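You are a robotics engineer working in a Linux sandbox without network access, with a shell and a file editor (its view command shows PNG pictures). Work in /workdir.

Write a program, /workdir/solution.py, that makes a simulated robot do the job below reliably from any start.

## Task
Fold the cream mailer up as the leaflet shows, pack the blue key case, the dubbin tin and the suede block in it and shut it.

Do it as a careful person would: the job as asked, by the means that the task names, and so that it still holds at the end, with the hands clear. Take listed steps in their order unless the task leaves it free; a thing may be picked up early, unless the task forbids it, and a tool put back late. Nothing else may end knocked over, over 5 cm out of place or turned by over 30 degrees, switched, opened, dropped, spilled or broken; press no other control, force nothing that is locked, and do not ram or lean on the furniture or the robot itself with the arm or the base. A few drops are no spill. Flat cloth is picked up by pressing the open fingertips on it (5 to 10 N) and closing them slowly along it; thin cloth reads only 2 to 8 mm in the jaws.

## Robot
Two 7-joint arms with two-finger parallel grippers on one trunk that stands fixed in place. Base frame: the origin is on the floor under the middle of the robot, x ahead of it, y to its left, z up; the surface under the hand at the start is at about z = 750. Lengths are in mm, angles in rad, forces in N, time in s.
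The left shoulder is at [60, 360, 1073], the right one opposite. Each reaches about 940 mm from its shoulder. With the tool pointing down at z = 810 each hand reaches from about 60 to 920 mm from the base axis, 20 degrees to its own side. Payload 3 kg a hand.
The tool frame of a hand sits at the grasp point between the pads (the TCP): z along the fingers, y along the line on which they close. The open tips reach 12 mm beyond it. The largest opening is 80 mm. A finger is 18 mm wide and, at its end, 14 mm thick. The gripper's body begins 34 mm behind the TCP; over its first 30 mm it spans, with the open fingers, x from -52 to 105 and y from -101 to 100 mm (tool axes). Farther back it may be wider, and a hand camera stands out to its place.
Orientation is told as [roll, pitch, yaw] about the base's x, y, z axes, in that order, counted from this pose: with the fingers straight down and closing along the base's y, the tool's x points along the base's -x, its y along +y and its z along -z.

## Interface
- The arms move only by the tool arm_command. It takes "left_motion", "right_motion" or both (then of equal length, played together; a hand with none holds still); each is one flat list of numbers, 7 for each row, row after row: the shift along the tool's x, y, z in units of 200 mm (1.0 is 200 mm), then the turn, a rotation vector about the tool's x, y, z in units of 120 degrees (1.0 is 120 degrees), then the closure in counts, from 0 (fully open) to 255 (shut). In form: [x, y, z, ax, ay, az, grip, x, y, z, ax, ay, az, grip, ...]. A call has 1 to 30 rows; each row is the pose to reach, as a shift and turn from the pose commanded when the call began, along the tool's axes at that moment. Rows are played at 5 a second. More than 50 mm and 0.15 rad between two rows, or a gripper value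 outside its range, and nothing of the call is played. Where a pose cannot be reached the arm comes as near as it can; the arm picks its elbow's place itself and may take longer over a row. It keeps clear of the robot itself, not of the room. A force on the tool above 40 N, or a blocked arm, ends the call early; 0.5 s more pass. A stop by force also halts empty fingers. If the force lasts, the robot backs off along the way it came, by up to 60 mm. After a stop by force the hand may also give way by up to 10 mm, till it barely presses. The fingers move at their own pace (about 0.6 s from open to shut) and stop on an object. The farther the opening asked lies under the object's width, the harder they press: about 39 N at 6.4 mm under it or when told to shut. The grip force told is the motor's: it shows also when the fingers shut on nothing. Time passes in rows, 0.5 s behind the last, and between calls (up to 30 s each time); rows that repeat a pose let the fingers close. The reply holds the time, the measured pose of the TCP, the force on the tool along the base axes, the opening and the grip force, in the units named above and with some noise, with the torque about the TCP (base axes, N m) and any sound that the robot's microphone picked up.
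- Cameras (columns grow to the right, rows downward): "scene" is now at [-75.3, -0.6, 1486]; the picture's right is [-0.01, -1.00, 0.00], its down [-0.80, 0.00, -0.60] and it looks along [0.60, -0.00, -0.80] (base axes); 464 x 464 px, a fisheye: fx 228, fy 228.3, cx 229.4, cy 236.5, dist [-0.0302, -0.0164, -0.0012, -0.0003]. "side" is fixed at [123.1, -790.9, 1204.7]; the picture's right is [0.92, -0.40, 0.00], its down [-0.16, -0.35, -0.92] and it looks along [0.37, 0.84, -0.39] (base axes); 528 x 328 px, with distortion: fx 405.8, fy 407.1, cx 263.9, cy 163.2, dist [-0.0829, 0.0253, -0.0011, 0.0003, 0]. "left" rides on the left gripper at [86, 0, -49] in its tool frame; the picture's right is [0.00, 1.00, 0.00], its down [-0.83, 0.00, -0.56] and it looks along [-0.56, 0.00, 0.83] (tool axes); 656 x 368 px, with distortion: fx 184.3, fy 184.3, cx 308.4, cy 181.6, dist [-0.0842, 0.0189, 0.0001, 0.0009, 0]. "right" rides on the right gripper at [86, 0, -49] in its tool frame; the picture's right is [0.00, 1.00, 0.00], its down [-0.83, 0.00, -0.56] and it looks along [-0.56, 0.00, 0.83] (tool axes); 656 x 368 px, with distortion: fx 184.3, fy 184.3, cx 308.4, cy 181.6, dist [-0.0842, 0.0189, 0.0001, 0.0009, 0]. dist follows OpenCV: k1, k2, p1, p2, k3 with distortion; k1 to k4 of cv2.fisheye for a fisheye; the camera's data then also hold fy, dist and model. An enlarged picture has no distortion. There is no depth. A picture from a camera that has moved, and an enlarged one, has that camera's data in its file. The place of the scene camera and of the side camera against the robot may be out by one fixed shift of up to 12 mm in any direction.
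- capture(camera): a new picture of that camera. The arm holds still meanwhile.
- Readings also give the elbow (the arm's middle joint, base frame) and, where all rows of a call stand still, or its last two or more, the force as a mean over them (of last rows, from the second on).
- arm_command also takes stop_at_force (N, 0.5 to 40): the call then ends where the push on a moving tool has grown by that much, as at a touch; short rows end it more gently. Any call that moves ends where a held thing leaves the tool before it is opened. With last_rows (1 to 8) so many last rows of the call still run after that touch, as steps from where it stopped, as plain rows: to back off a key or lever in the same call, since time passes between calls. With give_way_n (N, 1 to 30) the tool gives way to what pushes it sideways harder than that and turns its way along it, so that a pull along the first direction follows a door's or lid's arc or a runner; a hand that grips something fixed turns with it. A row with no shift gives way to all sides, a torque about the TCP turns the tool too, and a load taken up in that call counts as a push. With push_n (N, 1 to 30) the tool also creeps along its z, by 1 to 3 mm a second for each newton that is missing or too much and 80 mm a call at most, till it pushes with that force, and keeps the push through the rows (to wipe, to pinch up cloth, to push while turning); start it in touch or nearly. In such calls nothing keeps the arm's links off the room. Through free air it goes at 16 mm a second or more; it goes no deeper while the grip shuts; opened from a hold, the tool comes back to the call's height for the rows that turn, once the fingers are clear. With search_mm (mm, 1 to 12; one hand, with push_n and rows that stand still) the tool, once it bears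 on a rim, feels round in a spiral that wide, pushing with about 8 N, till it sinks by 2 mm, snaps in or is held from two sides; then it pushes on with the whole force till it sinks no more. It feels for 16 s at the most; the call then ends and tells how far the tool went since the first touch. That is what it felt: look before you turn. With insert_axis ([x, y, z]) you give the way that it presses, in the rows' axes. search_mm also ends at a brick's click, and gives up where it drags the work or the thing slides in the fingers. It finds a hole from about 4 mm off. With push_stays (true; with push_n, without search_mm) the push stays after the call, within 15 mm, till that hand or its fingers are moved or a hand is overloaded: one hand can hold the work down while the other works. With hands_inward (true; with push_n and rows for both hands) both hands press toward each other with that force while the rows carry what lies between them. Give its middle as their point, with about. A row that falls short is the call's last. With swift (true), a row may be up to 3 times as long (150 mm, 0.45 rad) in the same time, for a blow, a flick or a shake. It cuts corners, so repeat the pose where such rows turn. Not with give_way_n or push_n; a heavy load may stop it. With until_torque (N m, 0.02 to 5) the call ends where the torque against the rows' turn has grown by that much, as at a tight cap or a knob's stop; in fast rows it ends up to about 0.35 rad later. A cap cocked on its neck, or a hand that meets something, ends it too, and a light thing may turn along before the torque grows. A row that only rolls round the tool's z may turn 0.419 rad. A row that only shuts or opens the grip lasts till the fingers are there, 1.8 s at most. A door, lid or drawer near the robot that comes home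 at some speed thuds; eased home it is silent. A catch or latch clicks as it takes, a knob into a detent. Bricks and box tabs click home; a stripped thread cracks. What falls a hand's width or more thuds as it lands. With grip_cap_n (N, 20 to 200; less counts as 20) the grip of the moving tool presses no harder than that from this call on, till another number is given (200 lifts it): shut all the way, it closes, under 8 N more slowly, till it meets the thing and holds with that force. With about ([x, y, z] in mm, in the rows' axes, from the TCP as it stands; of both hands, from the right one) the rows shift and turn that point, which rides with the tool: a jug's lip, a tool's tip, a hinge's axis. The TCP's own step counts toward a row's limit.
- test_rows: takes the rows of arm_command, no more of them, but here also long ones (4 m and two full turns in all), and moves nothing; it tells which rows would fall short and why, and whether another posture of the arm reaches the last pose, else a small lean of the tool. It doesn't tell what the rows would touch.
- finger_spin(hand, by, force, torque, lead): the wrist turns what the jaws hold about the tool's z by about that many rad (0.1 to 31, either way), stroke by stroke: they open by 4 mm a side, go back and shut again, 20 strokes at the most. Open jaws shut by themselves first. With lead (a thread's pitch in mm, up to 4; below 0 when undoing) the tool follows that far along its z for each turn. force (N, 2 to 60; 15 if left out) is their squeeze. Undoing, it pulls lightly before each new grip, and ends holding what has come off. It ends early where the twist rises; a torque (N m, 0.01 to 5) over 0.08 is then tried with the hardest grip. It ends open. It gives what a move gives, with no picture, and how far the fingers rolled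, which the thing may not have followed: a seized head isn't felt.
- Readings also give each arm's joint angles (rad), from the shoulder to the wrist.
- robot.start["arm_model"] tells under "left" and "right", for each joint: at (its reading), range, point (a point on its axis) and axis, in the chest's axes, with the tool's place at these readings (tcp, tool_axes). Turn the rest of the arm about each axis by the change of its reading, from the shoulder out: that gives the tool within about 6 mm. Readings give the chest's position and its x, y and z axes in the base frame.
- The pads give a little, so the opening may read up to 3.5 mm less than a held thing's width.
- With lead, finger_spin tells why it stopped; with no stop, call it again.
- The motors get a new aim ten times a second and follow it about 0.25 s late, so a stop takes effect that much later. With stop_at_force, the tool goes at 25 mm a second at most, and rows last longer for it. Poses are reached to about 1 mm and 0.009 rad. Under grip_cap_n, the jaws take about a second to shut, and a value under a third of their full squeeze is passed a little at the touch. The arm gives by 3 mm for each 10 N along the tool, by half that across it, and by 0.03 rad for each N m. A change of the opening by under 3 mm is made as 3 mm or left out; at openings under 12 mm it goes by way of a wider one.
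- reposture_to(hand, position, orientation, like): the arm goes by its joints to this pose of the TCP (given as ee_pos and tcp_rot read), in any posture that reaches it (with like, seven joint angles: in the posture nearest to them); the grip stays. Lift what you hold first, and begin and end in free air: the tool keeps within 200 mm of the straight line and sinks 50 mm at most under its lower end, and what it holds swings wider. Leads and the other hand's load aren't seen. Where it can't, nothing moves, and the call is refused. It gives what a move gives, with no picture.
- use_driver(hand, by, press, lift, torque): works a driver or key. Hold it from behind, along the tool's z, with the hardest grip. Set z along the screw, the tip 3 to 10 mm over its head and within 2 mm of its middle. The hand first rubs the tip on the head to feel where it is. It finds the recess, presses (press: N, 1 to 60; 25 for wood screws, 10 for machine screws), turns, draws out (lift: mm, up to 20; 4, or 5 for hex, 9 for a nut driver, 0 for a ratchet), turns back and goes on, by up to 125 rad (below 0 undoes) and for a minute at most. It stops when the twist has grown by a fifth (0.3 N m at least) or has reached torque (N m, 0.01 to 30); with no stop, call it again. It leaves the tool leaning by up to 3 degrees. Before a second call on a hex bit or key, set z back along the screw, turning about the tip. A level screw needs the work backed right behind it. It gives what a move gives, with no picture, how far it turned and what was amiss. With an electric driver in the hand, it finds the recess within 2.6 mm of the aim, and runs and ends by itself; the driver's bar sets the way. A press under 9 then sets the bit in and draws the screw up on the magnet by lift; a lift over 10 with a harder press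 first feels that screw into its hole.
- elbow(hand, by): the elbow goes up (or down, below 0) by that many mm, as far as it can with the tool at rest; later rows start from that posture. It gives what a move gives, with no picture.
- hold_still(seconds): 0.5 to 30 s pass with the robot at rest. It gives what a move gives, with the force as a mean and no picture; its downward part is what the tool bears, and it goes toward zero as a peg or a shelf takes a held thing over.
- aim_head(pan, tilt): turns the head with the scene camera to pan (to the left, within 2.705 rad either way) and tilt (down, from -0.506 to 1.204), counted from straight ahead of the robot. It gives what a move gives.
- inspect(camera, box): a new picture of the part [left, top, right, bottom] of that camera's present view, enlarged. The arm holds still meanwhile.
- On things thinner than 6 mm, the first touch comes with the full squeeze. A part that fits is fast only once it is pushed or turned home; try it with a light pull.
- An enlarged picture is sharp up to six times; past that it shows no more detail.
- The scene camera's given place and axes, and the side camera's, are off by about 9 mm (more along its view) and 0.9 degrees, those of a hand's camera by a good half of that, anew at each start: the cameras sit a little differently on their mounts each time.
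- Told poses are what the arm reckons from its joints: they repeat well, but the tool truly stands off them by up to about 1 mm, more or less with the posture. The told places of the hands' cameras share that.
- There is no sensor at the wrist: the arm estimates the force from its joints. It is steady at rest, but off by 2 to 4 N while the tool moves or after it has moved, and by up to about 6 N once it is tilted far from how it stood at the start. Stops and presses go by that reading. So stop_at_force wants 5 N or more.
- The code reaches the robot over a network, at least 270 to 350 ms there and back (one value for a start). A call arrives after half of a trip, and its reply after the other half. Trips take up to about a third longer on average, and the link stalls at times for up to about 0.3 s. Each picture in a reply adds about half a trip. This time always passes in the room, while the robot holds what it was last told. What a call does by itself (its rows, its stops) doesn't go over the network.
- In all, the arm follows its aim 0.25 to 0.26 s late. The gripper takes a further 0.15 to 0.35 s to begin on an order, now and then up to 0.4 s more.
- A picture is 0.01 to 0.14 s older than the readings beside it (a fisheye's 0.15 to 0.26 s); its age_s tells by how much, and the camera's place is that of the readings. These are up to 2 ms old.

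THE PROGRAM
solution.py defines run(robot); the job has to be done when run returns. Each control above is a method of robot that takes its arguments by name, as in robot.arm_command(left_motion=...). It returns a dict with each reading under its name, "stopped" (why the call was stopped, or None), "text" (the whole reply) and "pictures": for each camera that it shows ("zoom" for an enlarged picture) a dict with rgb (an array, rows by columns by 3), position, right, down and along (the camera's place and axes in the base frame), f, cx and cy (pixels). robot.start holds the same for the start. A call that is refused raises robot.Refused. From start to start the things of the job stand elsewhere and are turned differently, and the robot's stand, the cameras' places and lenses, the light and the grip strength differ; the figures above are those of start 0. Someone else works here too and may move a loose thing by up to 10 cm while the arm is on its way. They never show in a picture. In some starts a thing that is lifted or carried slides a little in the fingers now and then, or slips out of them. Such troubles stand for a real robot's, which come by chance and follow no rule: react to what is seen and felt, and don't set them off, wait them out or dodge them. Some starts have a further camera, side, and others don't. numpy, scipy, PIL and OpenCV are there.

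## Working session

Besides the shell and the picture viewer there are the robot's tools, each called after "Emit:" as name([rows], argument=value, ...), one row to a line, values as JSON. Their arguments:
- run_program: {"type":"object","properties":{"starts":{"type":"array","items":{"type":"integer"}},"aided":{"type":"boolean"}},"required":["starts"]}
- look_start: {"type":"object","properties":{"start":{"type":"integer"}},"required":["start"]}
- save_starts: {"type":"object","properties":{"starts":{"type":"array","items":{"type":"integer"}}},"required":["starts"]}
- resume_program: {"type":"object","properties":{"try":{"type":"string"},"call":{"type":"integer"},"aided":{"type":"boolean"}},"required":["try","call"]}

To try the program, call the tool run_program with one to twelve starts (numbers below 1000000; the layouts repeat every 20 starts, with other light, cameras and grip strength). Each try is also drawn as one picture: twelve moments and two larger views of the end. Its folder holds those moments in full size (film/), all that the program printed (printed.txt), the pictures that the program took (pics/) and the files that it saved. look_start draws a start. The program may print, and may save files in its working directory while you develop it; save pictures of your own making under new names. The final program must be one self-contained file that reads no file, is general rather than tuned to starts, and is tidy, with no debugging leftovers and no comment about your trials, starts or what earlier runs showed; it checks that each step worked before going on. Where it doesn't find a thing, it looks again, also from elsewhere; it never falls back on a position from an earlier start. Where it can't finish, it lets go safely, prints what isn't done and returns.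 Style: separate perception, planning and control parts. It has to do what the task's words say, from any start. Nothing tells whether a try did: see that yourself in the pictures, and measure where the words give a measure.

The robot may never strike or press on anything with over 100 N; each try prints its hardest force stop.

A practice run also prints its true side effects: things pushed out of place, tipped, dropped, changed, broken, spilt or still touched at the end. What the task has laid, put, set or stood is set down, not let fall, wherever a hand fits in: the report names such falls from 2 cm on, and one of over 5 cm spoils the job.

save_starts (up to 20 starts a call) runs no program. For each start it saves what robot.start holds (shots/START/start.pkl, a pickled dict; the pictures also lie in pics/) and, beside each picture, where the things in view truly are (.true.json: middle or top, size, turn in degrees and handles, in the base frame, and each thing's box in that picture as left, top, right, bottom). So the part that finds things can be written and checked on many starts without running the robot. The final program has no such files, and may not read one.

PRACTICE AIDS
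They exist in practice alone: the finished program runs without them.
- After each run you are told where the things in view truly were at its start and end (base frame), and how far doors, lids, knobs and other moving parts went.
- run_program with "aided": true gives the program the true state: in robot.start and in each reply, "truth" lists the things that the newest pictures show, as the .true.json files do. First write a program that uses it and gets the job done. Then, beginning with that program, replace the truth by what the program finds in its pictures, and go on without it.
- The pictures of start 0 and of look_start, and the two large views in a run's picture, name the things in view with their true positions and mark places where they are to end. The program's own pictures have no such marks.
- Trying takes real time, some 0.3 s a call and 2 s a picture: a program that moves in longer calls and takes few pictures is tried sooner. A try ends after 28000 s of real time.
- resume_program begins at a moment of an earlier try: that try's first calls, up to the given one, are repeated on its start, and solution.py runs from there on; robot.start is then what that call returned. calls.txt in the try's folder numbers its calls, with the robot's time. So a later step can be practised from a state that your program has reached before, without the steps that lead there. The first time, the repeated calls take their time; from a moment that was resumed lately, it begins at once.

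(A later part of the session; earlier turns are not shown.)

```bash
cd /workdir; sed -n 361,710p src/d_control.py
```

```text
        hand = self.hand_for(self.things[name])
        self.work_alone(hand)
        grasp = self.grasp_for(name, to_pack=False)
        self.arms.prepare(hand.name, route(hand.name, grasp.open, place_for(grasp)))
        grasp = self.pick_up(name, hand, to_pack=False)
        held, goal = jaws(grasp.open, 0), place_for(grasp)
        across = route(hand.name, moved(held, 32 * Z), moved(goal, 32 * Z), self.arms.leaflet)
        self.arms.play({hand.name: [moved(held, 8 * Z), moved(held, 32 * Z), *across,
                                    moved(goal, 8 * Z), goal]}, carrying=True)
        self.things[name] = Frame(*tip_of(goal)[:2], 0.0)
        opened = jaws(goal, grasp.open.width)
        self.arms.play({hand.name: [opened] * 3 + [drawn_back(opened, 100)]})
        self.arms.settle(hand.name)
        self.things[name] = self.locate(name, hand.name)

    def clear_place(self):
        """Move the things that lie where the blank or the hands will go, or are hard to take."""
        poses = slide_path(self.mailer, self.near, self.bench) + [self.mailer, self.far]
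        swept = np.vstack([card_points(Mailer(pose.x, pose.y, pose.yaw))[::3] for pose in poses])

        def out_of_the_way(name):
            xy = self.things[name].origin[None, :2]
            return (parking_room(name, xy, swept, self.far, self.bench, [])[0] > 0
                    and self.grasp_for(name, to_pack=True).merit > 5)

        for name in THING_SIZE:
            self.until(lambda: out_of_the_way(name), lambda: self.park(name, swept),
                       [self.hand_for(self.things[name])], 4, f'the {name} is in the way')

    # ----- the front and back walls --------------------------------------------------------------

    def work_alone(self, hand):
        self.arms.stand_by(OTHER[hand.name])

    def front_hand(self, goal_yaw):
        name, turned = front_grip(self.mailer, goal_yaw)
        hand = getattr(self, name)
        self.work_alone(hand)
        hand.flipped = turned
        return hand

    def pry(self, hand, flap):
        """Lift the edge of a flap that lies flat, far enough to get a finger under it."""
        def lever():
            pry = Pry(flap, self.fold(flap))
            hand.set_out([pry.look()], pry.straddle(), pry.lever(pry.straddle()[-1]))
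            self.look(cameras=('scene', hand.name))
            pry = Pry(flap, self.fold(flap))
            hand.play(pry.straddle(), grip_cap_n=200)
            for _ in range(4):
                rock, missing = pry.levelling(hand.measured), 23 - hand.push
                if not rock and abs(missing) < 2.5:
                    break
                hand.play([moved(pry.rocked(hand.held, rock), -missing / 2.6 * Z)] * 2)
            held = jaws(hand.held, hand.width)
            hand.play([jaws(moved(held, -0.05 * row * Z), held.width - Pry.SQUEEZE)
                       for row in (1, 2, 3)] + pry.lever(held), grip_cap_n=20)
            hand.play(pry.leave(jaws(hand.held, hand.width)), jolts=1, grip_cap_n=200)
            self.arms.settle(hand.name)
            self.look({flap: self.fold(flap) + 12}, ('scene', hand.name))

        self.until(lambda: self.fold(flap) >= 20, lever, [hand], 10, f'the {flap} flap stays flat')

    def pinch(self, hand, stroke):
        hand.play(stroke, jolts=1, grip_cap_n=200)
        if not 0.8 < hand.width < 6:
            raise Blocked('the jaws missed the front wall')

    def slide(self, goal):
        """Draw the blank to a place by its standing front wall."""
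        def there():
            return (np.hypot(self.mailer.x - goal.x, self.mailer.y - goal.y) < 12
                    and abs(wrap(self.mailer.yaw - goal.yaw)) < 5)

        def draw():
            leg = split_path(slide_path(self.mailer, goal, self.bench))[0]
            hand = self.front_hand(leg[-1].yaw)
            grip = hand.own(pinch_front(90, 35, 0, 30)[-1])
            self.arms.set_out(hand.name, [placed(self.mailer, hand.own(Pry('front').look())),
                                          *(placed(pose, grip) for pose in leg)])
            self.look(cameras=('scene', hand.name))
            self.pinch(hand, pinch_front(self.fold('front'), 35, 0, 30))
            grip = hand.own(hand.held)
            self.arms.play({hand.name: [placed(pose, moved(grip, 1.5 * Z))
                                        for pose in finely([self.mailer, *leg[1:]])]
                            + [placed(leg[-1], grip)]})
            self.mailer = Mailer(leg[-1].x, leg[-1].y, leg[-1].yaw, self.mailer.folds)
            hand.play(unpinch(hand.held, 64))
            self.arms.settle(hand.name)
            self.look({'front': self.fold('front') + 2}, ('scene', hand.name))

        self.until(there, draw, [self.left, self.right], 4, 'the blank did not slide into place')
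        self.left.flipped = self.right.flipped = False

    def hold_flat(self, hand):
        stroke = hand.in_world(press_flat())[hand.name]
        self.arms.prepare(hand.name, stroke, over_floor(self.mailer))
        hand.travel(press_flat()[0])
        hand.play(press_flat())
        hand.play([moved(hand.held, np.clip((hand.push - 17) / 2.6, -4, 3) * Z)] * 2)

    def leave_flat(self, hand):
        hand.play(lift_off(hand.held))
        self.stand_by(hand)

    def stand_front(self):
        hand = self.front_hand(self.mailer.yaw)

        def hook():
            self.pry(hand, 'front')
            hand.set_out([Pry('front').look()], hook_front(20), bend_front(hook_front(20)[-1]))
            hand.play(hook_front(self.fold('front')), grip_cap_n=20)
            hand.play(bend_front(hand.held))
            hand.travel(Pry('front').look())
            self.look({'front': 60}, ('scene', hand.name))

        self.until(lambda: self.fold('front') > 45, hook, [hand], 3, 'the front wall does not stand')
        self.slide(self.near)
        self.stand_by(self.left, self.right)
        self.look()

        def crease():
            way_in, push, steps, away = crease_front(self.fold('front'))
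            self.right.set_out(way_in, push, steps, away)
            self.right.play(push, 80)
            self.right.press(steps, 12, 15)
            self.right.play(away, 100)
            self.stand_by(self.right)
            self.look({'front': 75}, ('scene', 'right'))

        self.hold_flat(self.left)
        self.until(lambda: self.fold('front') > 68, crease, [self.right], 2,
                   'the front wall springs back')

    def stand_back(self):
        def swing():
            self.pry(self.right, 'tuck')
            hook, push, steps, away = raise_back(self.fold('tuck'))
            self.right.set_out([Pry('tuck').look()], hook, push, steps, away)
            self.right.play(hook)
            self.right.play(push, 120)
            self.right.press(steps, 24, 12)
            self.right.play(away, 120)
            self.stand_by(self.right)
            self.look({'back': 75, 'lid': 0, 'tuck': 21}, ('scene', 'right'))

        self.until(lambda: self.fold('back') > 55, swing, [self.right], 3,
                   'the back wall does not stand')
        self.leave_flat(self.left)
        self.slide(self.far)

    def turn_ears(self):
        self.stand_by(self.left, self.right)
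        self.look()
        for worker, holder in ((self.right, self.left), (self.left, self.right)):
            self.hold_flat(holder)
            for wall in ('back', 'front'):
                ear = f'{worker.name} {wall} ear'

                def sweep():
                    way_in, turning, away = (fold_back_ear(self.fold('back')) if wall == 'back'
                                             else fold_front_ear())
                    worker.set_out(way_in, turning, away)
                    worker.play(way_in[1:])
                    worker.play(turning, 100)
                    worker.play(away)
                    self.stand_by(worker)
                    self.look({ear: 80, wall: 72}, ('scene', worker.name))

                self.until(lambda: self.fold(ear) > 65, sweep, [worker], 3, f'the {ear} springs back')
            self.leave_flat(holder)

    # ----- the side walls ------------------------------------------------------------------------

    def hold_front(self, hand):
        stroke = pinch_front(self.fold('front'), 60, -30, 36)
        hand.set_out(stroke, tip_blank(stroke[-1], [12]))
        self.pinch(hand, stroke[1:])

    def leave_front(self, hand):
        hand.play(unpinch(hand.held, 56))
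        self.stand_by(hand)

    def raise_flat_wall(self, worker, holder):
        """Tip the blank so that the worker gets under the side wall, and stand that up."""
        self.hold_front(holder)
        level = holder.held
        worker.set_out([ramp((235, 0, 110)), ramp((212, 0, 64))], raise_wall(), *roll_wall())
        self.arms.play({**holder.in_world(tip_blank(level, (4, 8, 12))),
                        **worker.in_world([ramp((235, 0, 66))])})
        worker.play([ramp((212, 0, 64))])
        self.arms.play({**holder.in_world(tip_blank(level, (9, 6, 3, 0))),
                        **worker.in_world([ramp((x, 0, 64)) for x in (210, 208, 205, 201)])})
        worker.play(raise_wall(), 120)

    def roll_and_lock(self, hand):
        over, down, sweep = roll_wall()
        hand.play(over, 120, jolts=1)
        hand.play(down + sweep, jolts=3, grip_cap_n=200)
        for _ in range(3):
            hand.play([astride_wall(z, 15) for z in (26, 26, 26, 23, 21, 20)] + [astride_wall(20, 3)] * 5,
                      jolts=1)
            if hand.width < 10.5:
                hand.play([astride_wall(z, 3) for z in (18, 16, 14, 12, 10, 10)], jolts=1)
                hand.press([astride_wall(z, 3) for z in (8, 6)], 28)
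                if hand.height < 19.3:
                    break
        if hand.height > 18.2:
            hand.play([astride_wall(19, 3)] + [astride_wall(19, 15)] * 3)
            self.arms.settle(hand.name)
            hand.play([astride_wall(z, 15) for z in (17, 15, 13, 11, 9, 9)], jolts=1)
            hand.press([astride_wall(z, 15) for z in (7, 5.5)], 28)
        hand.play([astride_wall(20, hand.held.width)] + [astride_wall(20, 50)] * 3
                  + [astride_wall(30, 50), at_wall((100, -10, 110), 0, 50)])
        self.stand_by(hand)

    def wall_locked(self, side):
        return (abs(self.fold(f'{side} outer') - 90) < 8
                and abs(self.fold(f'{side} top') + self.fold(f'{side} inner') - 180) < 10)

    def roll_first_wall(self):
        def roll():
            if self.fold('right outer') < 25:
                self.raise_flat_wall(self.right, self.left)
                self.right.play(lower_wall(), 150)
                self.leave_front(self.left)
                self.stand_by(self.right)
                self.look({'right outer': 45, 'right top': 3, 'right inner': 3, 'front': 72})
            way_in, squeeze = square_walls()
            self.left.set_out(to_level(), way_in, squeeze, leave_walls())
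            self.left.play(to_level() + way_in)
            idle = self.left.push
            self.left.play(squeeze)
            self.left.press([moved(squeeze[-1], -depth * Z) for depth in (1, 2, 3)], idle + 9)
            self.right.set_out([beside_wall()], raise_wall_again(45), *roll_wall())
            self.right.play(raise_wall_again(self.fold('right outer')), 120)
            self.roll_and_lock(self.right)
            self.left.play(leave_walls())
            self.stand_by(self.left)
            self.look({'right outer': 90, 'right top': 90, 'right inner': 90, 'front': 88, 'back': 88,
                       'right front ear': 90, 'right back ear': 90})

        self.look()
        self.until(lambda: self.wall_locked('right'), roll, [self.right, self.left], 2,
                   'the right wall does not lock')

    def roll_second_wall(self):
        def roll():
            if self.fold('left outer') < 25:
                self.raise_flat_wall(self.left, self.right)
            else:
                self.hold_front(self.right)
                self.left.set_out([beside_wall()], raise_wall_again(45), *roll_wall())
                self.left.play(raise_wall_again(self.fold('left outer')), 120)
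            self.roll_and_lock(self.left)
            self.leave_front(self.right)
            self.look({'left outer': 90, 'left top': 90, 'left inner': 90, 'front': 89, 'back': 89,
                       'left front ear': 90, 'left back ear': 90})

        self.until(lambda: self.wall_locked('left'), roll, [self.left, self.right], 2,
                   'the left wall does not lock')

    # ----- packing and shutting ------------------------------------------------------------------

    def in_box(self, name):
        x, y, _ = self.mailer.to_local(self.things[name].origin)
        return abs(x) < 80 and abs(y) < 50

    def put_in(self, name):
        hand = self.hand_for(self.things[name])
        gate = placed(self.mailer, gateway(SIDE[hand.name]))
        way = [placed(self.mailer, target) for target in into_box(*BERTHS[name])]
        grasp = self.grasp_for(name, to_pack=True).open
        self.arms.set_out(hand.name, [jaws(moved(gate, 40 * Z), 80), *route(hand.name, gate, grasp),
                                      *route(hand.name, grasp, gate), *way])
        grasp = jaws(self.pick_up(name, hand, to_pack=True).open, 0)
        lifted = moved(grasp, 40 * Z)
        across = route(hand.name, lifted, gate, self.arms.leaflet)
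        self.arms.play({hand.name: [moved(grasp, 8 * Z), lifted, *across, *way, way[-1]]},
                       carrying=True)
        out = [jaws(target, hand.width + 6) for target in way[-1:] * 3 + way[-3::-1]]
        self.arms.play({hand.name: out + [jaws(moved(gate, 40 * Z), 80)]}, 150)
        self.things[name] = Frame(*tip_of(way[-1])[:2], self.mailer.yaw + 90)
        self.stand_by(hand)
        self.look()
        self.things[name] = self.locate(name)

    def pack(self):
        for name in BERTHS:
            self.until(lambda: self.in_box(name), lambda: self.put_in(name), [self.left, self.right],
                       6, f'the {name} is not in the box')

    def clamp_wing(self, hand):
        """Fold a wing flat against the lid and keep both between the jaws."""
        way_in, folding = fold_wing(max(0, self.fold(f'{hand.name} wing') - 3))
        hand.set_out(beside_wing(), way_in, folding, leave_wing(folding[-1]))
        hand.play(beside_wing() + way_in)
        hand.play(folding, 80)

    def turn_left_wing(self):
        def turn_wing():
            self.hold_front(self.right)
            self.clamp_wing(self.left)
            self.left.play([self.left.held] * 4)
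            self.left.play(leave_wing(self.left.held), 120)
            self.stand_by(self.left)
            self.leave_front(self.right)
            self.look({'left wing': 95})

        self.until(lambda: self.fold('left wing') > 89, turn_wing, [self.left, self.right], 3,
                   'the left wing springs back')

    def shut(self):
        left, right = self.left, self.right
        self.hold_front(left)
        self.clamp_wing(right)
        self.leave_front(left)
        self.look({'right wing': 172}, ('scene', 'left'))
        way_in, folding = fold_tuck(self.fold('tuck'))
        lowering, pressing = lower_lid()
        left.set_out(over_tuck(), way_in, folding, lowering, pressing)
        left.play(over_tuck() + way_in)
        left.play(folding, 80)
        left.play([lid_and_tuck(0, tuck, -25) for tuck in (135, 125, 112, 112, 112)])
        right.play(leave_wing(right.held), 120)
        self.stand_by(right)
        left.play(lowering, 80)
        left.play(pressing, 60)
        left.play(lift_off(left.held))
        self.stand_by(left)
        self.look({'lid': 90, 'tuck': 90, 'left wing': 90, 'right wing': 90})
        if self.fold('lid') < 85:
            raise Failed('the lid stands open')


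def run(robot):
    job = Job(robot)
    steps = job.steps()
    for number, (_, step) in enumerate(steps):
        try:
            step()
        except (Failed, Blocked, robot.Refused) as trouble:
            job.let_go()
            print(f'Stopped: {trouble}. Not done: {", ".join(name for name, _ in steps[number:])}.')
            return
    print('The mailer is folded, packed and shut.')
```

```bash
cd /workdir; cat dev/aid.py build.py; ls runs | tail -30
```

```text
# ---------------------------------------------------------------- development aid
import pickle, sys, time, base64, traceback
TRUE_NAMES={'back wall':'back','front wall':'front','lid':'lid','tuck flap':'tuck'}
SHORT={'back':'B','front':'F','lid':'L','tuck':'T'}
for _s in HANDS:
    for _a,_b,_c in (('inner wall','inner','I'),('outer wall','outer','O'),('wall top','top','T'),('lid wing','wing','W'),('back ear','back ear','b'),('front ear','front ear','f')):
        TRUE_NAMES[f'{_s} {_a}']=f'{_s} {_b}'; SHORT[f'{_s} {_b}']=_s[0]+_c
LOG=open('log.txt','w'); CALLS=open('calls.pkl','wb')
def log(*a): print(*a,file=LOG,flush=True)
def fm(a,d=0): return '('+' '.join('%.*f'%(d,x) for x in a)+')'
class Spy:
    def __init__(s,robot):
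        s.r=robot; s.start=robot.start; s.Refused=robot.Refused; s.n=CALL0; s.true={}; s.fresh={}; s.job=None; s.t=0; s.note(robot.start)
    def note(s,r):
        s.t=r.get('time_s',s.t)
        s.fresh={}
        for t in r.get('truth',[]) or []:
            n=t['name'].replace('cream mailer','').strip(); s.fresh[TRUE_NAMES.get(n,n)]=t
        s.true.update(s.fresh)
    def __getattr__(s,name):
        def call(**kw):
            if name in('arm_command','reposture_to'): before=(dict(s.job.arms.told),{h:np.array(s.job.arms.posture(h)) for h in HANDS})
            r=getattr(s.r,name)(**kw); s.n+=1; s.note(r)
            if name in('arm_command','reposture_to'): pickle.dump((s.n,name,kw,{h:tuple(a) for h,a in before[0].items()},before[1],{k:v for k,v in r.items() if k not in('pictures','truth')}),CALLS); CALLS.flush()
            if name=='test_rows' and 'short' in r['text']: log('#%d test'%s.n,r['text'][:170])
            if name=='reposture_to': log('#%d %.0fs reposture'%(s.n,s.t),kw['hand'],fm(np.degrees(before[1][kw['hand']])),fm(np.degrees(kw['like'])),fm(np.degrees(r[kw['hand']+'_joint angles'])),r['stopped'] or '')
            if name=='arm_command':
                f=sys._getframe(1); tags=[]
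                while f:
                    if f.f_code.co_name not in ('play','travel','call','set_out','prepare','pinch','<lambda>','until','run','_run','press','send') and f.f_globals is globals(): tags.append('%s:%d'%(f.f_code.co_name,f.f_lineno))
                    f=f.f_back
                m=s.job.mailer or Frame(0,0,0); o=''
                for h in HANDS:
                    if h+'_motion' in kw or abs(r[h+'_contact_force'][2])>8:
                        R=Rotation.from_euler('xyz',r[h+'_tcp_rot']).as_matrix()@tool(180)
                        o+=' %s%s%s w%.1f'%(h[0].upper(),fm(m.to_local(np.array(r[h+'_ee_pos'])+12*R[:,2]),1),fm(np.array(r[h+'_contact_force'])@m.axes),r[h+'_grip_width'])
                        q=np.array(r[h+'_joint angles']); g=s.job.arms.models[h].ranges; mg=np.degrees(np.minimum(q-g[0],g[1]-q))
                        if mg.min()<10: o+=' j%d:%d'%(mg.argmin()+1,mg.min())
                tm=s.fresh.get('')
                if tm: o+=' | %s y%.0f t%s'%(fm(m.to_local(tm['centre'])),wrap(tm['yaw']-m.yaw),tm['tilt'])
                o+=' '+' '.join('%s=%d'%(SHORT[n],s.fresh[n]['now']) for n in SHORT if n in s.fresh and abs(s.fresh[n]['now'])>.9)
                ex=[l[:150] for l in r['text'].split('\n') if any(k in l for k in ('heard','sound','leant','out of reach'))]
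                log('#%d %.0fs %s%s'%(s.n,s.t,tags[0] if tags else '',o),*ex,('!! '+r['stopped'][:90]) if r['stopped'] else '')
            return r
        return call
    def mailer(s,old):
        m=s.true['']; PV={'back':(0,56.5),'front':(0,-56.5),'left outer':(-93.2,0),'right outer':(93.2,0)}
        ok=[n for n in PV if n in s.true and s.stamp(n)]
        A=np.array([(0,0)]+[PV[n] for n in ok],float); B=np.array([m['centre'][:2]]+[s.true[n]['pivot'][:2] for n in ok],float); a=A-A.mean(0); b=B-B.mean(0); y=m['yaw']
        if len(A)>3: y+=np.clip(wrap(np.degrees(np.arctan2((a[:,0]*b[:,1]-a[:,1]*b[:,0]).sum(),(a*b).sum()))-y),-.5,.5)*.6
        o=B.mean(0)-turn(Z,y)[:2,:2]@A.mean(0)
        return Mailer(o[0],o[1],y,{n:(float(s.true[n]['now']) if n in s.true else old.folds[n]) for n in PANELS})
    def stamp(s,n): return n in s.now
def dump(tag,**k):
    pickle.dump(k,open('%03d_%s.pkl'%(SPY.n,tag),'wb'))
def pack_views(views):
    return [(v.camera,{k:(cv2.imencode('.png',x)[1] if k=='rgb' else x) for k,x in v.picture.items()},[tuple(h) for h in v.hands]) for v in views]
_view=Eyes.view
def view(self,camera,picture):
    SPY.now=getattr(SPY,'now',set())|set(SPY.fresh); return _view(self,camera,picture)
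Eyes.view=view
def plain(m): return (m.x,m.y,m.yaw,dict(m.folds))
def show_fit(tag,est,true):
    log('   %s at %s'%(tag,fm((est.x,est.y,est.yaw),1)),*(['err',fm((*true.to_local(est.origin)[:2],wrap(est.yaw-true.yaw)),1)] if true else []),' '.join('%s=%d'%(SHORT[n],est.folds[n])+('[%+d]'%(est.folds[n]-true.folds[n]) if true and n in SPY.now and abs(est.folds[n]-true.folds[n])>2.5 else '') for n in SHORT if abs(est.folds[n])>1.5 or true and abs(true.folds[n])>2.5))
_fit,_calibrate,_locate,_look=(getattr(Job,n,None) for n in ('fit','calibrate','locate','look'))
def look(self,*a,**k):
    SPY.now=set(); _look(self,*a,**k)
def fit(self,guess,views,loose):
    true=SPY.mailer(guess) if '' in SPY.true else None
    t=time.process_time(); est=true if CHEAT else _fit(self,guess,views,loose)
    if SAVE: dump('look',guess=plain(guess),loose=loose,views=pack_views(views),true=true and plain(true),fresh=SPY.now,raw=SPY.true,mounts=self.eyes.mounts,est=plain(est))
    show_fit('look %.1fs'%(time.process_time()-t),est,None if CHEAT else true); return est
def calibrate(self,views):
    true=SPY.mailer(self.mailer) if '' in SPY.true else None
    if SAVE: dump('calib',guess=plain(self.mailer),views=pack_views(views),true=true and plain(true),raw=SPY.true,overview=pack_views([self.eyes.wholes['scene'][0]]))
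    if CHEAT: self.mailer=true
    else: _calibrate(self,views)
    show_fit('calib',self.mailer,None if CHEAT else true)
def locate(self,name,camera='scene'):
    if not CHEAT:
        f=_locate(self,name,camera); t=SPY.true.get(name)
        log('   %s by %s at %s'%(name,camera,fm((f.x,f.y,f.yaw))),*(['err',fm((f.x-t['centre'][0],f.y-t['centre'][1],(f.yaw-t['yaw']+90)%180-90),1),'z',t['centre'][2]-750,'tilt',t['tilt']] if t else [])); return f
    t=SPY.true[name]; c=np.array(t['centre'],float)
    v=self.eyes.closeup(camera,c+[(x,y,0) for x in (-130,130) for y in (-130,130)])
    t=SPY.true[name]
    if SAVE: dump('thing',name=name,views=pack_views([v]),raw=SPY.true,mailer=plain(self.mailer))
    log('   %s at %s z%d tilt %s'%(name,fm((*t['centre'][:2],t['yaw'])),t['centre'][2]-750,t['tilt']),'' if name in SPY.fresh else 'STALE')
    return Frame(*t['centre'][:2],t['yaw'])
Job.look,Job.fit,Job.calibrate,Job.locate=look,fit,calibrate,locate
def state(job):
    return dict(mailer=plain(job.mailer),bench=(job.bench.front,job.bench.right,job.bench.left,job.bench.foot),things={n:(t.x,t.y,t.yaw) for n,t in job.things.items()},
        told={h:tuple(a) for h,a in job.arms.told.items()},mounts=job.eyes.mounts,true=SPY.true,reading={k:v for k,v in job.arms.reading.items() if k not in('pictures','truth')},
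        wholes={c:({k:(x.shape if k=='rgb' else x) for k,x in v.picture.items()},a and tuple(a)) for c,(v,a) in job.eyes.wholes.items()})
def run(robot):
    global SPY
    SPY=Spy(robot); SPY.now=set()
    if STATE:
        st=pickle.loads(base64.b64decode(STATE)); pics={c:{**p,'rgb':np.zeros(p['rgb'],np.uint8)} for c,(p,a) in st['wholes'].items()}
        SPY.start={**st['reading'],'pictures':pics}
    job=SPY.job=Job(SPY)
    if STATE:
        job.mailer=Mailer(*st['mailer']); job.bench=Bench(*st['bench']); job.near,job.far=work_places(job.bench); job.arms.leaflet=job.bench.leaflet_points(); job.things={n:Frame(*t) for n,t in st['things'].items()}
        job.arms.told={h:Aim(*a) for h,a in st['told'].items()}; job.eyes.mounts=st['mounts']; SPY.true={**st['true'],**SPY.true}
        job.eyes.wholes={c:(View(c,pics[c]),a and Aim(*a)) for c,(p,a) in st['wholes'].items()}
    t0=time.time()
    for i,(name,step) in list(enumerate(job.steps()))[FIRST:LAST]:
        log('== STEP %d %s (call %d)'%(i,name,SPY.n))
        if i: pickle.dump((SPY.n,state(job)),open('state%d.pkl'%i,'wb'))
        try: step()
        except (Failed,Blocked,robot.Refused) as e:
            log('FAILED',repr(e)); print('FAILED step',i,str(e)[:100],'call',SPY.n); job.let_go(); return
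        except Exception:
            log(traceback.format_exc()); print(traceback.format_exc()[-600:]); return
        if i==0: log('   bench',fm((job.bench.front,job.bench.right,job.bench.left,*job.bench.foot.ravel())),'near',fm((job.near.x,job.near.y)),'far %.0f'%job.far.x)
    pickle.dump((SPY.n,state(job)),open('state%d.pkl'%(i+1),'wb'))
    print('OK %.0f s, real %.0f s'%(SPY.t,time.time()-t0))
# usage: build.py final | dev [cheat] [nosave] [from=RUN:STEP] [last=N] [extra=file]
import sys,glob,pickle,base64
a=sys.argv[1:]; o=dict(x.split('=') for x in a if '=' in x)
s=''.join(open(f).read() for f in sorted(glob.glob('/workdir/src/*.py')))
if a[0]=='dev':
    call,st,first=0,'',0
    if 'from' in o:
        r,first=o['from'].split(':'); d=glob.glob('/workdir/runs/%s'%(r if '_' in r else r+'_*'))[0]
        call,st=pickle.load(open(glob.glob(d+'/**/state%s.pkl'%first,recursive=True)[0],'rb')); st=base64.b64encode(pickle.dumps(st)).decode(); print('resume',d.split('/')[-1],'call',call)
    s+='\nCHEAT,SAVE,CALL0,FIRST,LAST,STATE=%r,%r,%d,%d,%s,%r\n'%('cheat' in a,'nosave' not in a,call,int(first),o.get('last'),st)+open('/workdir/dev/aid.py').read()
    if 'extra' in o: s+=open(o['extra']).read()
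compile(s,'solution.py','exec'); open('/workdir/solution.py','w').write(s); print(len(s.split('\n')),'lines')
038_start17
039_start17
040_start17
041_start17
042_start17
043_start17
044_start0
044_start1
044_start14
044_start17
045_start20
045_start22
045_start23
045_start24
045_start26
045_start29
045_start30
045_start31
045_start34
045_start37
045_start38
045_start39
046_start24
046_start31
046_start34
046_start38
046_start39
047_start31
047_start34
047_start39
```

```bash
cd /workdir; cp -r src src_bak3; python3 build.py dev cheat
```

```text
1920 lines
```

Emit:
run_program(starts=[21,25,27,28,32,33,35,36,24,31,34,29], aided=true)

```text
start 21: the program ran to its end; ended at 597 s after 303 calls; force stops 5, the hardest at 53 N; side effects: none; picture: runs/048_start21/film.png
truly, at the start (base frame, mm): cream mailer middle [434.0, -136.0, 751.0], turned -63.0 degrees; blue key case middle [533.0, 226.0, 758.0], turned -9.0 degrees; cream mailer inside top [438.0, -134.0, 753.0], turned -63.0 degrees; dubbin tin middle [626.0, -308.0, 758.0], turned 59.0 degrees; suede block middle [712.0, -278.0, 758.0], turned 34.0 degrees; leaflet middle [848.0, 40.0, 895.0], turned -96.0 degrees; cream mailer right front ear middle [411.0, -277.0, 751.0], turned to -0.0 degrees (shut 90.0, open 0.0); cream mailer right inner wall middle [522.0, -306.0, 751.0], turned to 0.0 degrees (shut 90.0, open 0.0); cream mailer right wall top middle [506.0, -276.0, 751.0], turned to 0.0 degrees (shut 90.0, open 0.0); cream mailer right outer wall middle [491.0, -246.0, 751.0], turned to -0.0 degrees (shut 90.0, open 0.0); cream mailer left lid wing middle [541.0, 36.0, 751.0], turned to 0.0 degrees (shut 90.0, open 0.0); cream mailer tuck flap middle [661.0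, -20.0, 751.0], turned to -0.0 degrees (shut 90.0, open 0.0); cream mailer front wall middle [357.0, -176.0, 751.0], turned to 0.0 degrees (shut 90.0, open 0.0); cream mailer lid middle [588.0, -57.0, 751.0], turned to -0.0 degrees (shut 90.0, open 0.0); cream mailer left back ear middle [458.0, 5.0, 751.0], turned to 0.0 degrees (shut 90.0, open 0.0); cream mailer right back ear middle [563.0, -199.0, 751.0], turned to 0.0 degrees (shut 90.0, open 0.0)
truly, at the end (base frame, mm): cream mailer middle [496.0, 3.0, 751.0], turned -89.0 degrees; blue key case middle [614.0, 274.0, 758.0], turned 0.0 degrees; cream mailer inside top [500.0, 3.0, 753.0], turned -89.0 degrees; dubbin tin middle [631.0, -310.0, 758.0], turned 55.0 degrees; suede block middle [712.0, -278.0, 758.0], turned 34.0 degrees; cream mailer left lid wing middle [587.0, 108.0, 863.0], turned to 0.2 degrees (shut 90.0, open 0.0); cream mailer tuck flap middle [601.0, 4.0, 941.0], turned to 27.4 degrees (shut 90.0, open 0.0); cream mailer left inner wall middle [494.0, 194.0, 752.0], turned to 0.1 degrees (shut 90.0, open 0.0); cream mailer left wall top middle [495.0, 161.0, 752.0], turned to 0.0 degrees (shut 90.0, open 0.0); cream mailer left front ear middle [452.0, 97.0, 787.0], turned to 78.6 degrees (shut 90.0, open 0.0); cream mailer left back ear middle [538.0, 99.0, 787.0], turned to 77.1 degrees (shut 90.0, open 0.0); cream mailer left outer wall middle [495.0, 127.0, 752.0], turned to 0.4 degrees (shut 90.0, open 0.0); cream mailer right lid wing middle [590.0, -101.0, 863.0], turned to 0.1 degrees (shut 90.0, open 0.0); cream mailer lid middle [588.0, 4.0, 862.0], turned to -0.1 degrees (shut 90.0, open 0.0); cream mailer right inner wall middle [497.0, -103.0, 817.0], turned to 70.0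 degrees (shut 90.0, open 0.0); cream mailer front wall middle [429.0, 2.0, 780.0], turned to 69.9 degrees (shut 90.0, open 0.0)
truly, parts that move: cream mailer right front ear turns from 90 (shut) to 0 (open) degrees: -0 at the start, -11.5 to 162.7 on the way, 85.5 at the end; cream mailer right inner wall turns from 90 (shut) to 0 (open) degrees: 0 at the start, -0.1 to 117.7 on the way, 70 at the end; cream mailer right wall top turns from 90 (shut) to 0 (open) degrees: 0 at the start, -0.1 to 69.5 on the way, 37 at the end; cream mailer right outer wall turns from 90 (shut) to 0 (open) degrees: -0 at the start, -0 to 90.4 on the way, 49.4 at the end; cream mailer left lid wing turns from 90 (shut) to 0 (open) degrees: 0 at the start, 0 to 0.2 on the way, 0.2 at the end; cream mailer tuck flap turns from 90 (shut) to 0 (open) degrees: -0 at the start, -0 to 59.4 on the way, 27.4 at the end; cream mailer front wall turns from 90 (shut) to 0 (open) degrees: 0 at the start, 0 to 142.9 on the way, 69.9 at the end; cream mailer lid turns from 90 (shut) to 0 (open) degrees: -0 at the start, -0.6 to 9.6 on the way, -0.1 at the end
FAILED step 5 the right wall does not lock call 299

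start 25: the program ran to its end; ended at 315 s after 176 calls; force stops 2, the hardest at 40 N; side effects: mailer left inner is still touched; picture: runs/048_start25/film.png
truly, at the start (base frame, mm): cream mailer middle [406.0, -7.0, 751.0], turned -66.0 degrees; blue key case middle [642.0, 331.0, 758.0], turned 67.0 degrees; cream mailer inside top [409.0, -5.0, 753.0], turned -66.0 degrees; dubbin tin middle [427.0, -273.0, 758.0], turned -67.0 degrees; suede block middle [632.0, -260.0, 758.0], turned 167.0 degrees; cream mailer left lid wing middle [521.0, 159.0, 751.0], turned to 0.0 degrees (shut 90.0, open 0.0); cream mailer left back ear middle [437.0, 133.0, 751.0], turned to 0.0 degrees (shut 90.0, open 0.0); leaflet middle [778.0, 173.0, 895.0], turned -90.0 degrees; cream mailer lid middle [563.0, 63.0, 751.0], turned to -0.0 degrees (shut 90.0, open 0.0); cream mailer tuck flap middle [638.0, 96.0, 751.0], turned to -0.0 degrees (shut 90.0, open 0.0); cream mailer right inner wall middle [483.0, -182.0, 751.0], turned to 0.0 degrees (shut 90.0, open 0.0); cream mailer left wall top middle [341.0, 137.0, 751.0], turned to 0.0 degrees (shut 90.0, open 0.0); cream mailer back wall middle [485.0, 28.0, 751.0], turned to -0.0 degrees (shut 90.0, open 0.0); cream mailer left inner wall middle [328.0, 168.0, 751.0], turned to 0.0 degrees (shut 90.0, open 0.0); cream mailer left outer wall middle [355.0, 106.0, 751.0], turned to -0.0 degrees (shut 90.0, open 0.0); cream mailer right wall top middle [470.0, -151.0, 751.0], turned to 0.0 degrees (shut 90.0, open 0.0)
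truly, at the end (base frame, mm): cream mailer middle [356.0, 1.0, 752.0], turned -89.0 degrees; blue key case middle [615.0, 325.0, 758.0], turned 180.0 degrees; cream mailer inside top [360.0, 1.0, 753.0], turned -89.0 degrees; dubbin tin middle [705.0, -325.0, 758.0], turned -91.0 degrees; suede block middle [617.0, -274.0, 758.0], turned 180.0 degrees; cream mailer left inner wall middle [351.0, 192.0, 751.0], turned to 0.1 degrees (shut 90.0, open 0.0); cream mailer left wall top middle [352.0, 159.0, 751.0], turned to -0.0 degrees (shut 90.0, open 0.0); cream mailer front wall middle [286.0, -1.0, 779.0], turned to 64.2 degrees (shut 90.0, open 0.0); cream mailer left outer wall middle [352.0, 125.0, 752.0], turned to -0.1 degrees (shut 90.0, open 0.0); cream mailer left front ear middle [284.0, 114.0, 778.0], turned to 0.0 degrees (shut 90.0, open 0.0); cream mailer left back ear middle [438.0, 118.0, 752.0], turned to 0.2 degrees (shut 90.0, open 0.0); cream mailer back wall middle [443.0, 3.0, 752.0], turned to -0.1 degrees (shut 90.0, open 0.0); cream mailer right front ear middle [289.0, -116.0, 778.0], turned to 0.0 degrees (shut 90.0, open 0.0); cream mailer right outer wall middle [359.0, -123.0, 752.0], turned to -0.0 degrees (shut 90.0, open 0.0); cream mailer right back ear middle [444.0, -112.0, 752.0], turned to 0.4 degrees (shut 90.0, open 0.0); cream mailer left lid wing middle [526.0, 110.0, 752.0], turned to 0.2 degrees (shut 90.0, open 0.0)
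truly, parts that move: cream mailer left lid wing turns from 90 (shut) to 0 (open) degrees: 0 at the start, 0 to 0.2 on the way, 0.2 at the end; cream mailer left back ear turns from 90 (shut) to 0 (open) degrees: 0 at the start, 0 to 0.2 on the way, 0.2 at the end; cream mailer lid turns from 90 (shut) to 0 (open) degrees: -0 at the start, -0 to 0.3 on the way, 0.3 at the end; cream mailer tuck flap turns from 90 (shut) to 0 (open) degrees: -0 at the start, -0 to -0 on the way, 0 at the end; cream mailer right inner wall turns from 90 (shut) to 0 (open) degrees: 0 at the start, 0 to 0 on the way, -0 at the end; cream mailer left wall top turns from 90 (shut) to 0 (open) degrees: 0 at the start, -0.1 to 0.1 on the way, -0 at the end; cream mailer back wall turns from 90 (shut) to 0 (open) degrees: -0 at the start, -0.2 to -0 on the way, -0.1 at the end; cream mailer left inner wall turns from 90 (shut) to 0 (open) degrees: 0 at the start, -0.1 to 0.2 on the way, 0.1 at the end
FAILED step 2 the front wall springs back call 172

start 27: the program ran to its end; ended at 772 s after 397 calls; force stops 2, the hardest at 40 N; side effects: none; picture: runs/048_start27/film.png
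truly, at the start (base frame, mm): cream mailer middle [464.0, -6.0, 751.0], turned -105.0 degrees; blue key case middle [643.0, 181.0, 758.0], turned 70.0 degrees; cream mailer inside top [468.0, -7.0, 753.0], turned -105.0 degrees; dubbin tin middle [640.0, -297.0, 758.0], turned -144.0 degrees; suede block middle [524.0, -262.0, 758.0], turned -22.0 degrees; cream mailer right inner wall middle [415.0, -191.0, 751.0], turned to 0.0 degrees (shut 90.0, open 0.0); cream mailer right wall top middle [424.0, -159.0, 751.0], turned to 0.0 degrees (shut 90.0, open 0.0); cream mailer right back ear middle [517.0, -140.0, 751.0], turned to 0.0 degrees (shut 90.0, open 0.0); cream mailer right outer wall middle [432.0, -126.0, 751.0], turned to -0.0 degrees (shut 90.0, open 0.0); cream mailer right lid wing middle [605.0, -152.0, 751.0], turned to 0.0 degrees (shut 90.0, open 0.0); cream mailer right front ear middle [352.0, -95.0, 751.0], turned to -0.0 degrees (shut 90.0, open 0.0); cream mailer left back ear middle [577.0, 82.0, 751.0], turned to 0.0 degrees (shut 90.0, open 0.0); cream mailer left lid wing middle [659.0, 50.0, 751.0], turned to 0.0 degrees (shut 90.0, open 0.0); leaflet middle [874.0, 4.0, 895.0], turned -90.0 degrees; cream mailer left inner wall middle [514.0, 178.0, 751.0], turned to 0.0 degrees (shut 90.0, open 0.0); cream mailer left wall top middle [505.0, 146.0, 751.0], turned to 0.0 degrees (shut 90.0, open 0.0)
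truly, at the end (base frame, mm): cream mailer middle [497.0, -1.0, 751.0], turned -91.0 degrees; blue key case middle [495.0, 25.0, 761.0], turned 179.0 degrees; cream mailer inside top [501.0, -1.0, 753.0], turned -91.0 degrees; dubbin tin middle [496.0, -56.0, 761.0], turned -152.0 degrees; suede block middle [496.0, -16.0, 761.0], turned -1.0 degrees; cream mailer left lid wing middle [537.0, 77.0, 869.0], turned to 98.6 degrees (shut 90.0, open 0.0); cream mailer tuck flap middle [549.0, -2.0, 947.0], turned to 25.1 degrees (shut 90.0, open 0.0); cream mailer left inner wall middle [499.0, 106.0, 809.0], turned to 72.7 degrees (shut 90.0, open 0.0); cream mailer left wall top middle [500.0, 135.0, 798.0], turned to 48.3 degrees (shut 90.0, open 0.0); cream mailer left front ear middle [467.0, 91.0, 781.0], turned to 86.1 degrees (shut 90.0, open 0.0); cream mailer lid middle [557.0, -2.0, 867.0], turned to -0.8 degrees (shut 90.0, open 0.0); cream mailer left outer wall middle [499.0, 114.0, 773.0], turned to 45.0 degrees (shut 90.0, open 0.0); cream mailer left back ear middle [531.0, 91.0, 781.0], turned to 84.5 degrees (shut 90.0, open 0.0); cream mailer front wall middle [440.0, 0.0, 782.0], turned to 90.0 degrees (shut 90.0, open 0.0); cream mailer back wall middle [554.0, -2.0, 782.0], turned to 88.4 degrees (shut 90.0, open 0.0); cream mailer right wall top middle [494.0, -91.0, 813.0], turned to 88.6 degrees (shut 90.0, open 0.0)
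truly, parts that move: cream mailer right inner wall turns from 90 (shut) to 0 (open) degrees: 0 at the start, -0.1 to 111 on the way, 90.7 at the end; cream mailer right wall top turns from 90 (shut) to 0 (open) degrees: 0 at the start, -0.1 to 90.3 on the way, 88.6 at the end; cream mailer right back ear turns from 90 (shut) to 0 (open) degrees: 0 at the start, -19.5 to 149.5 on the way, 89.5 at the end; cream mailer right outer wall turns from 90 (shut) to 0 (open) degrees: -0 at the start, -0 to 90.4 on the way, 89.5 at the end; cream mailer right lid wing turns from 90 (shut) to 0 (open) degrees: 0 at the start, 0 to 0.2 on the way, 0.1 at the end; cream mailer right front ear turns from 90 (shut) to 0 (open) degrees: -0 at the start, -11.8 to 164.9 on the way, 89.5 at the end; cream mailer left back ear turns from 90 (shut) to 0 (open) degrees: 0 at the start, -19.5 to 149.9 on the way, 84.5 at the end; cream mailer left lid wing turns from 90 (shut) to 0 (open) degrees: 0 at the start, 0 to 172 on the way, 98.6 at the end
FAILED step 9 stopped in row 2 (left hand): the force on the tool passed its limit at 40 N (the readings are from  call 393

start 28: the program ran to its end; ended at 629 s after 317 calls; force stops 4, the hardest at 57 N; side effects: none; picture: runs/048_start28/film.png
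truly, at the start (base frame, mm): cream mailer middle [489.0, 45.0, 751.0], turned -97.0 degrees; blue key case middle [472.0, 361.0, 758.0], turned 169.0 degrees; cream mailer inside top [493.0, 45.0, 753.0], turned -97.0 degrees; dubbin tin middle [385.0, -218.0, 758.0], turned -51.0 degrees; suede block middle [678.0, -237.0, 758.0], turned -14.0 degrees; cream mailer right inner wall middle [467.0, -145.0, 751.0], turned to 0.0 degrees (shut 90.0, open 0.0); cream mailer right back ear middle [561.0, -79.0, 751.0], turned to 0.0 degrees (shut 90.0, open 0.0); cream mailer right wall top middle [471.0, -112.0, 751.0], turned to 0.0 degrees (shut 90.0, open 0.0); cream mailer left inner wall middle [511.0, 235.0, 751.0], turned to 0.0 degrees (shut 90.0, open 0.0); cream mailer right lid wing middle [649.0, -79.0, 751.0], turned to 0.0 degrees (shut 90.0, open 0.0); cream mailer left wall top middle [507.0, 202.0, 751.0], turned to 0.0 degrees (shut 90.0, open 0.0); cream mailer left outer wall middle [503.0, 168.0, 751.0], turned to -0.0 degrees (shut 90.0, open 0.0); cream mailer right outer wall middle [475.0, -78.0, 751.0], turned to -0.0 degrees (shut 90.0, open 0.0); cream mailer left front ear middle [417.0, 169.0, 751.0], turned to -0.0 degrees (shut 90.0, open 0.0); cream mailer left back ear middle [587.0, 149.0, 751.0], turned to 0.0 degrees (shut 90.0, open 0.0); cream mailer left lid wing middle [673.0, 129.0, 751.0], turned to 0.0 degrees (shut 90.0, open 0.0)
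truly, at the end (base frame, mm): cream mailer middle [495.0, 30.0, 751.0], turned -90.0 degrees; blue key case middle [616.0, 355.0, 758.0], turned 180.0 degrees; cream mailer inside top [499.0, 30.0, 753.0], turned -90.0 degrees; dubbin tin middle [386.0, -243.0, 758.0], turned -60.0 degrees; suede block middle [678.0, -237.0, 758.0], turned -14.0 degrees; cream mailer left lid wing middle [585.0, 134.0, 863.0], turned to 0.1 degrees (shut 90.0, open 0.0); cream mailer tuck flap middle [598.0, 30.0, 942.0], turned to 22.2 degrees (shut 90.0, open 0.0); cream mailer left inner wall middle [495.0, 221.0, 752.0], turned to 0.1 degrees (shut 90.0, open 0.0); cream mailer left wall top middle [495.0, 188.0, 752.0], turned to 0.1 degrees (shut 90.0, open 0.0); cream mailer left back ear middle [538.0, 129.0, 786.0], turned to 67.3 degrees (shut 90.0, open 0.0); cream mailer left front ear middle [452.0, 127.0, 787.0], turned to 73.0 degrees (shut 90.0, open 0.0); cream mailer left outer wall middle [495.0, 154.0, 752.0], turned to 0.3 degrees (shut 90.0, open 0.0); cream mailer right lid wing middle [585.0, -75.0, 863.0], turned to 0.1 degrees (shut 90.0, open 0.0); cream mailer lid middle [585.0, 30.0, 863.0], turned to -0.1 degrees (shut 90.0, open 0.0); cream mailer right inner wall middle [495.0, -73.0, 817.0], turned to 65.5 degrees (shut 90.0, open 0.0); cream mailer back wall middle [560.0, 30.0, 781.0], turned to 73.5 degrees (shut 90.0, open 0.0)
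truly, parts that move: cream mailer right inner wall turns from 90 (shut) to 0 (open) degrees: 0 at the start, 0 to 112.8 on the way, 65.5 at the end; cream mailer right back ear turns from 90 (shut) to 0 (open) degrees: 0 at the start, -18.3 to 150 on the way, 78.9 at the end; cream mailer right wall top turns from 90 (shut) to 0 (open) degrees: 0 at the start, -0.1 to 70.6 on the way, 42.3 at the end; cream mailer left inner wall turns from 90 (shut) to 0 (open) degrees: 0 at the start, 0 to 0.2 on the way, 0.1 at the end; cream mailer right lid wing turns from 90 (shut) to 0 (open) degrees: 0 at the start, 0 to 0.2 on the way, 0.1 at the end; cream mailer left wall top turns from 90 (shut) to 0 (open) degrees: 0 at the start, -0.2 to 0.1 on the way, 0.1 at the end; cream mailer left outer wall turns from 90 (shut) to 0 (open) degrees: -0 at the start, -0 to 11.9 on the way, 0.3 at the end; cream mailer right outer wall turns from 90 (shut) to 0 (open) degrees: -0 at the start, -0 to 90.4 on the way, 51.4 at the end
FAILED step 5 the right wall does not lock call 313

start 32: the program ran to its end; ended at 110 s after 60 calls; force stops 0; side effects: none; picture: runs/048_start32/film.png
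truly, at the start (base frame, mm): cream mailer middle [439.0, 43.0, 751.0], turned -88.0 degrees; blue key case middle [549.0, 298.0, 758.0], turned -177.0 degrees; cream mailer inside top [443.0, 43.0, 753.0], turned -88.0 degrees; dubbin tin middle [489.0, -299.0, 758.0], turned 176.0 degrees; suede block middle [364.0, -391.0, 758.0], turned 9.0 degrees; leaflet middle [761.0, -182.0, 895.0], turned -103.0 degrees; cream mailer right inner wall middle [447.0, -148.0, 751.0], turned to 0.0 degrees (shut 90.0, open 0.0); cream mailer right wall top middle [445.0, -114.0, 751.0], turned to 0.0 degrees (shut 90.0, open 0.0); cream mailer right back ear middle [529.0, -68.0, 751.0], turned to 0.0 degrees (shut 90.0, open 0.0); cream mailer right outer wall middle [444.0, -81.0, 751.0], turned to -0.0 degrees (shut 90.0, open 0.0); cream mailer left lid wing middle [608.0, 155.0, 751.0], turned to 0.0 degrees (shut 90.0, open 0.0); cream mailer right lid wing middle [616.0, -54.0, 751.0], turned to 0.0 degrees (shut 90.0, open 0.0); cream mailer left back ear middle [520.0, 161.0, 751.0], turned to 0.0 degrees (shut 90.0, open 0.0); cream mailer lid middle [611.0, 50.0, 751.0], turned to -0.0 degrees (shut 90.0, open 0.0); cream mailer tuck flap middle [693.0, 53.0, 751.0], turned to -0.0 degrees (shut 90.0, open 0.0); cream mailer right front ear middle [358.0, -75.0, 751.0], turned to -0.0 degrees (shut 90.0, open 0.0)
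truly, at the end (base frame, mm): cream mailer middle [439.0, 43.0, 751.0], turned -88.0 degrees; blue key case middle [585.0, 287.0, 758.0], turned -180.0 degrees; cream mailer inside top [443.0, 43.0, 753.0], turned -88.0 degrees; dubbin tin middle [567.0, -304.0, 758.0], turned 180.0 degrees; suede block middle [315.0, 286.0, 758.0], turned 0.0 degrees; cream mailer left inner wall middle [431.0, 234.0, 751.0], turned to 0.0 degrees (shut 90.0, open 0.0); cream mailer left wall top middle [433.0, 201.0, 751.0], turned to 0.0 degrees (shut 90.0, open 0.0); cream mailer left outer wall middle [434.0, 167.0, 751.0], turned to -0.0 degrees (shut 90.0, open 0.0); cream mailer left front ear middle [349.0, 155.0, 751.0], turned to -0.0 degrees (shut 90.0, open 0.0); cream mailer left back ear middle [520.0, 161.0, 751.0], turned to 0.0 degrees (shut 90.0, open 0.0); cream mailer front wall middle [352.0, 40.0, 751.0], turned to 0.0 degrees (shut 90.0, open 0.0); cream mailer left lid wing middle [608.0, 155.0, 751.0], turned to 0.0 degrees (shut 90.0, open 0.0); cream mailer back wall middle [526.0, 47.0, 751.0], turned to -0.0 degrees (shut 90.0, open 0.0); cream mailer lid middle [611.0, 50.0, 751.0], turned to -0.0 degrees (shut 90.0, open 0.0); cream mailer right front ear middle [358.0, -75.0, 751.0], turned to -0.0 degrees (shut 90.0, open 0.0); cream mailer right outer wall middle [444.0, -81.0, 751.0], turned to -0.0 degrees (shut 90.0, open 0.0)
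truly, parts that move: cream mailer right inner wall turns from 90 (shut) to 0 (open) degrees: 0 at the start, 0 to 0 on the way, 0 at the end; cream mailer right wall top turns from 90 (shut) to 0 (open) degrees: 0 at the start, 0 to 0 on the way, 0 at the end; cream mailer right back ear turns from 90 (shut) to 0 (open) degrees: 0 at the start, 0 to 0 on the way, 0 at the end; cream mailer right outer wall turns from 90 (shut) to 0 (open) degrees: -0 at the start, -0 to -0 on the way, -0 at the end; cream mailer left lid wing turns from 90 (shut) to 0 (open) degrees: 0 at the start, 0 to 0 on the way, 0 at the end; cream mailer right lid wing turns from 90 (shut) to 0 (open) degrees: 0 at the start, 0 to 0 on the way, 0 at the end; cream mailer left back ear turns from 90 (shut) to 0 (open) degrees: 0 at the start, 0 to 0 on the way, 0 at the end; cream mailer lid turns from 90 (shut) to 0 (open) degrees: -0 at the start, -0 to -0 on the way, -0 at the end
FAILED step 1 it found no way there; nothing moved call 55

start 33: the program ran to its end; ended at 967 s after 474 calls; force stops 2, the hardest at 40 N; side effects: none; picture: runs/048_start33/film.png
truly, at the start (base frame, mm): cream mailer middle [489.0, 103.0, 751.0], turned -125.0 degrees; blue key case middle [607.0, 377.0, 758.0], turned -126.0 degrees; cream mailer inside top [492.0, 101.0, 753.0], turned -125.0 degrees; dubbin tin middle [629.0, -183.0, 758.0], turned 120.0 degrees; suede block middle [474.0, -154.0, 758.0], turned 168.0 degrees; cream mailer right lid wing middle [571.0, -81.0, 751.0], turned to 0.0 degrees (shut 90.0, open 0.0); cream mailer right back ear middle [493.0, -40.0, 751.0], turned to 0.0 degrees (shut 90.0, open 0.0); cream mailer lid middle [630.0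, 5.0, 751.0], turned to -0.0 degrees (shut 90.0, open 0.0); cream mailer tuck flap middle [697.0, -42.0, 751.0], turned to -0.0 degrees (shut 90.0, open 0.0); cream mailer back wall middle [560.0, 53.0, 751.0], turned to -0.0 degrees (shut 90.0, open 0.0); cream mailer right wall top middle [399.0, -26.0, 751.0], turned to 0.0 degrees (shut 90.0, open 0.0); cream mailer right outer wall middle [418.0, 1.0, 751.0], turned to -0.0 degrees (shut 90.0, open 0.0); cream mailer right inner wall middle [380.0, -54.0, 751.0], turned to 0.0 degrees (shut 90.0, open 0.0); cream mailer left inner wall middle [598.0, 260.0, 751.0], turned to 0.0 degrees (shut 90.0, open 0.0); cream mailer left wall top middle [579.0, 233.0, 751.0], turned to 0.0 degrees (shut 90.0, open 0.0); cream mailer left outer wall middle [560.0, 205.0, 751.0], turned to -0.0 degrees (shut 90.0, open 0.0)
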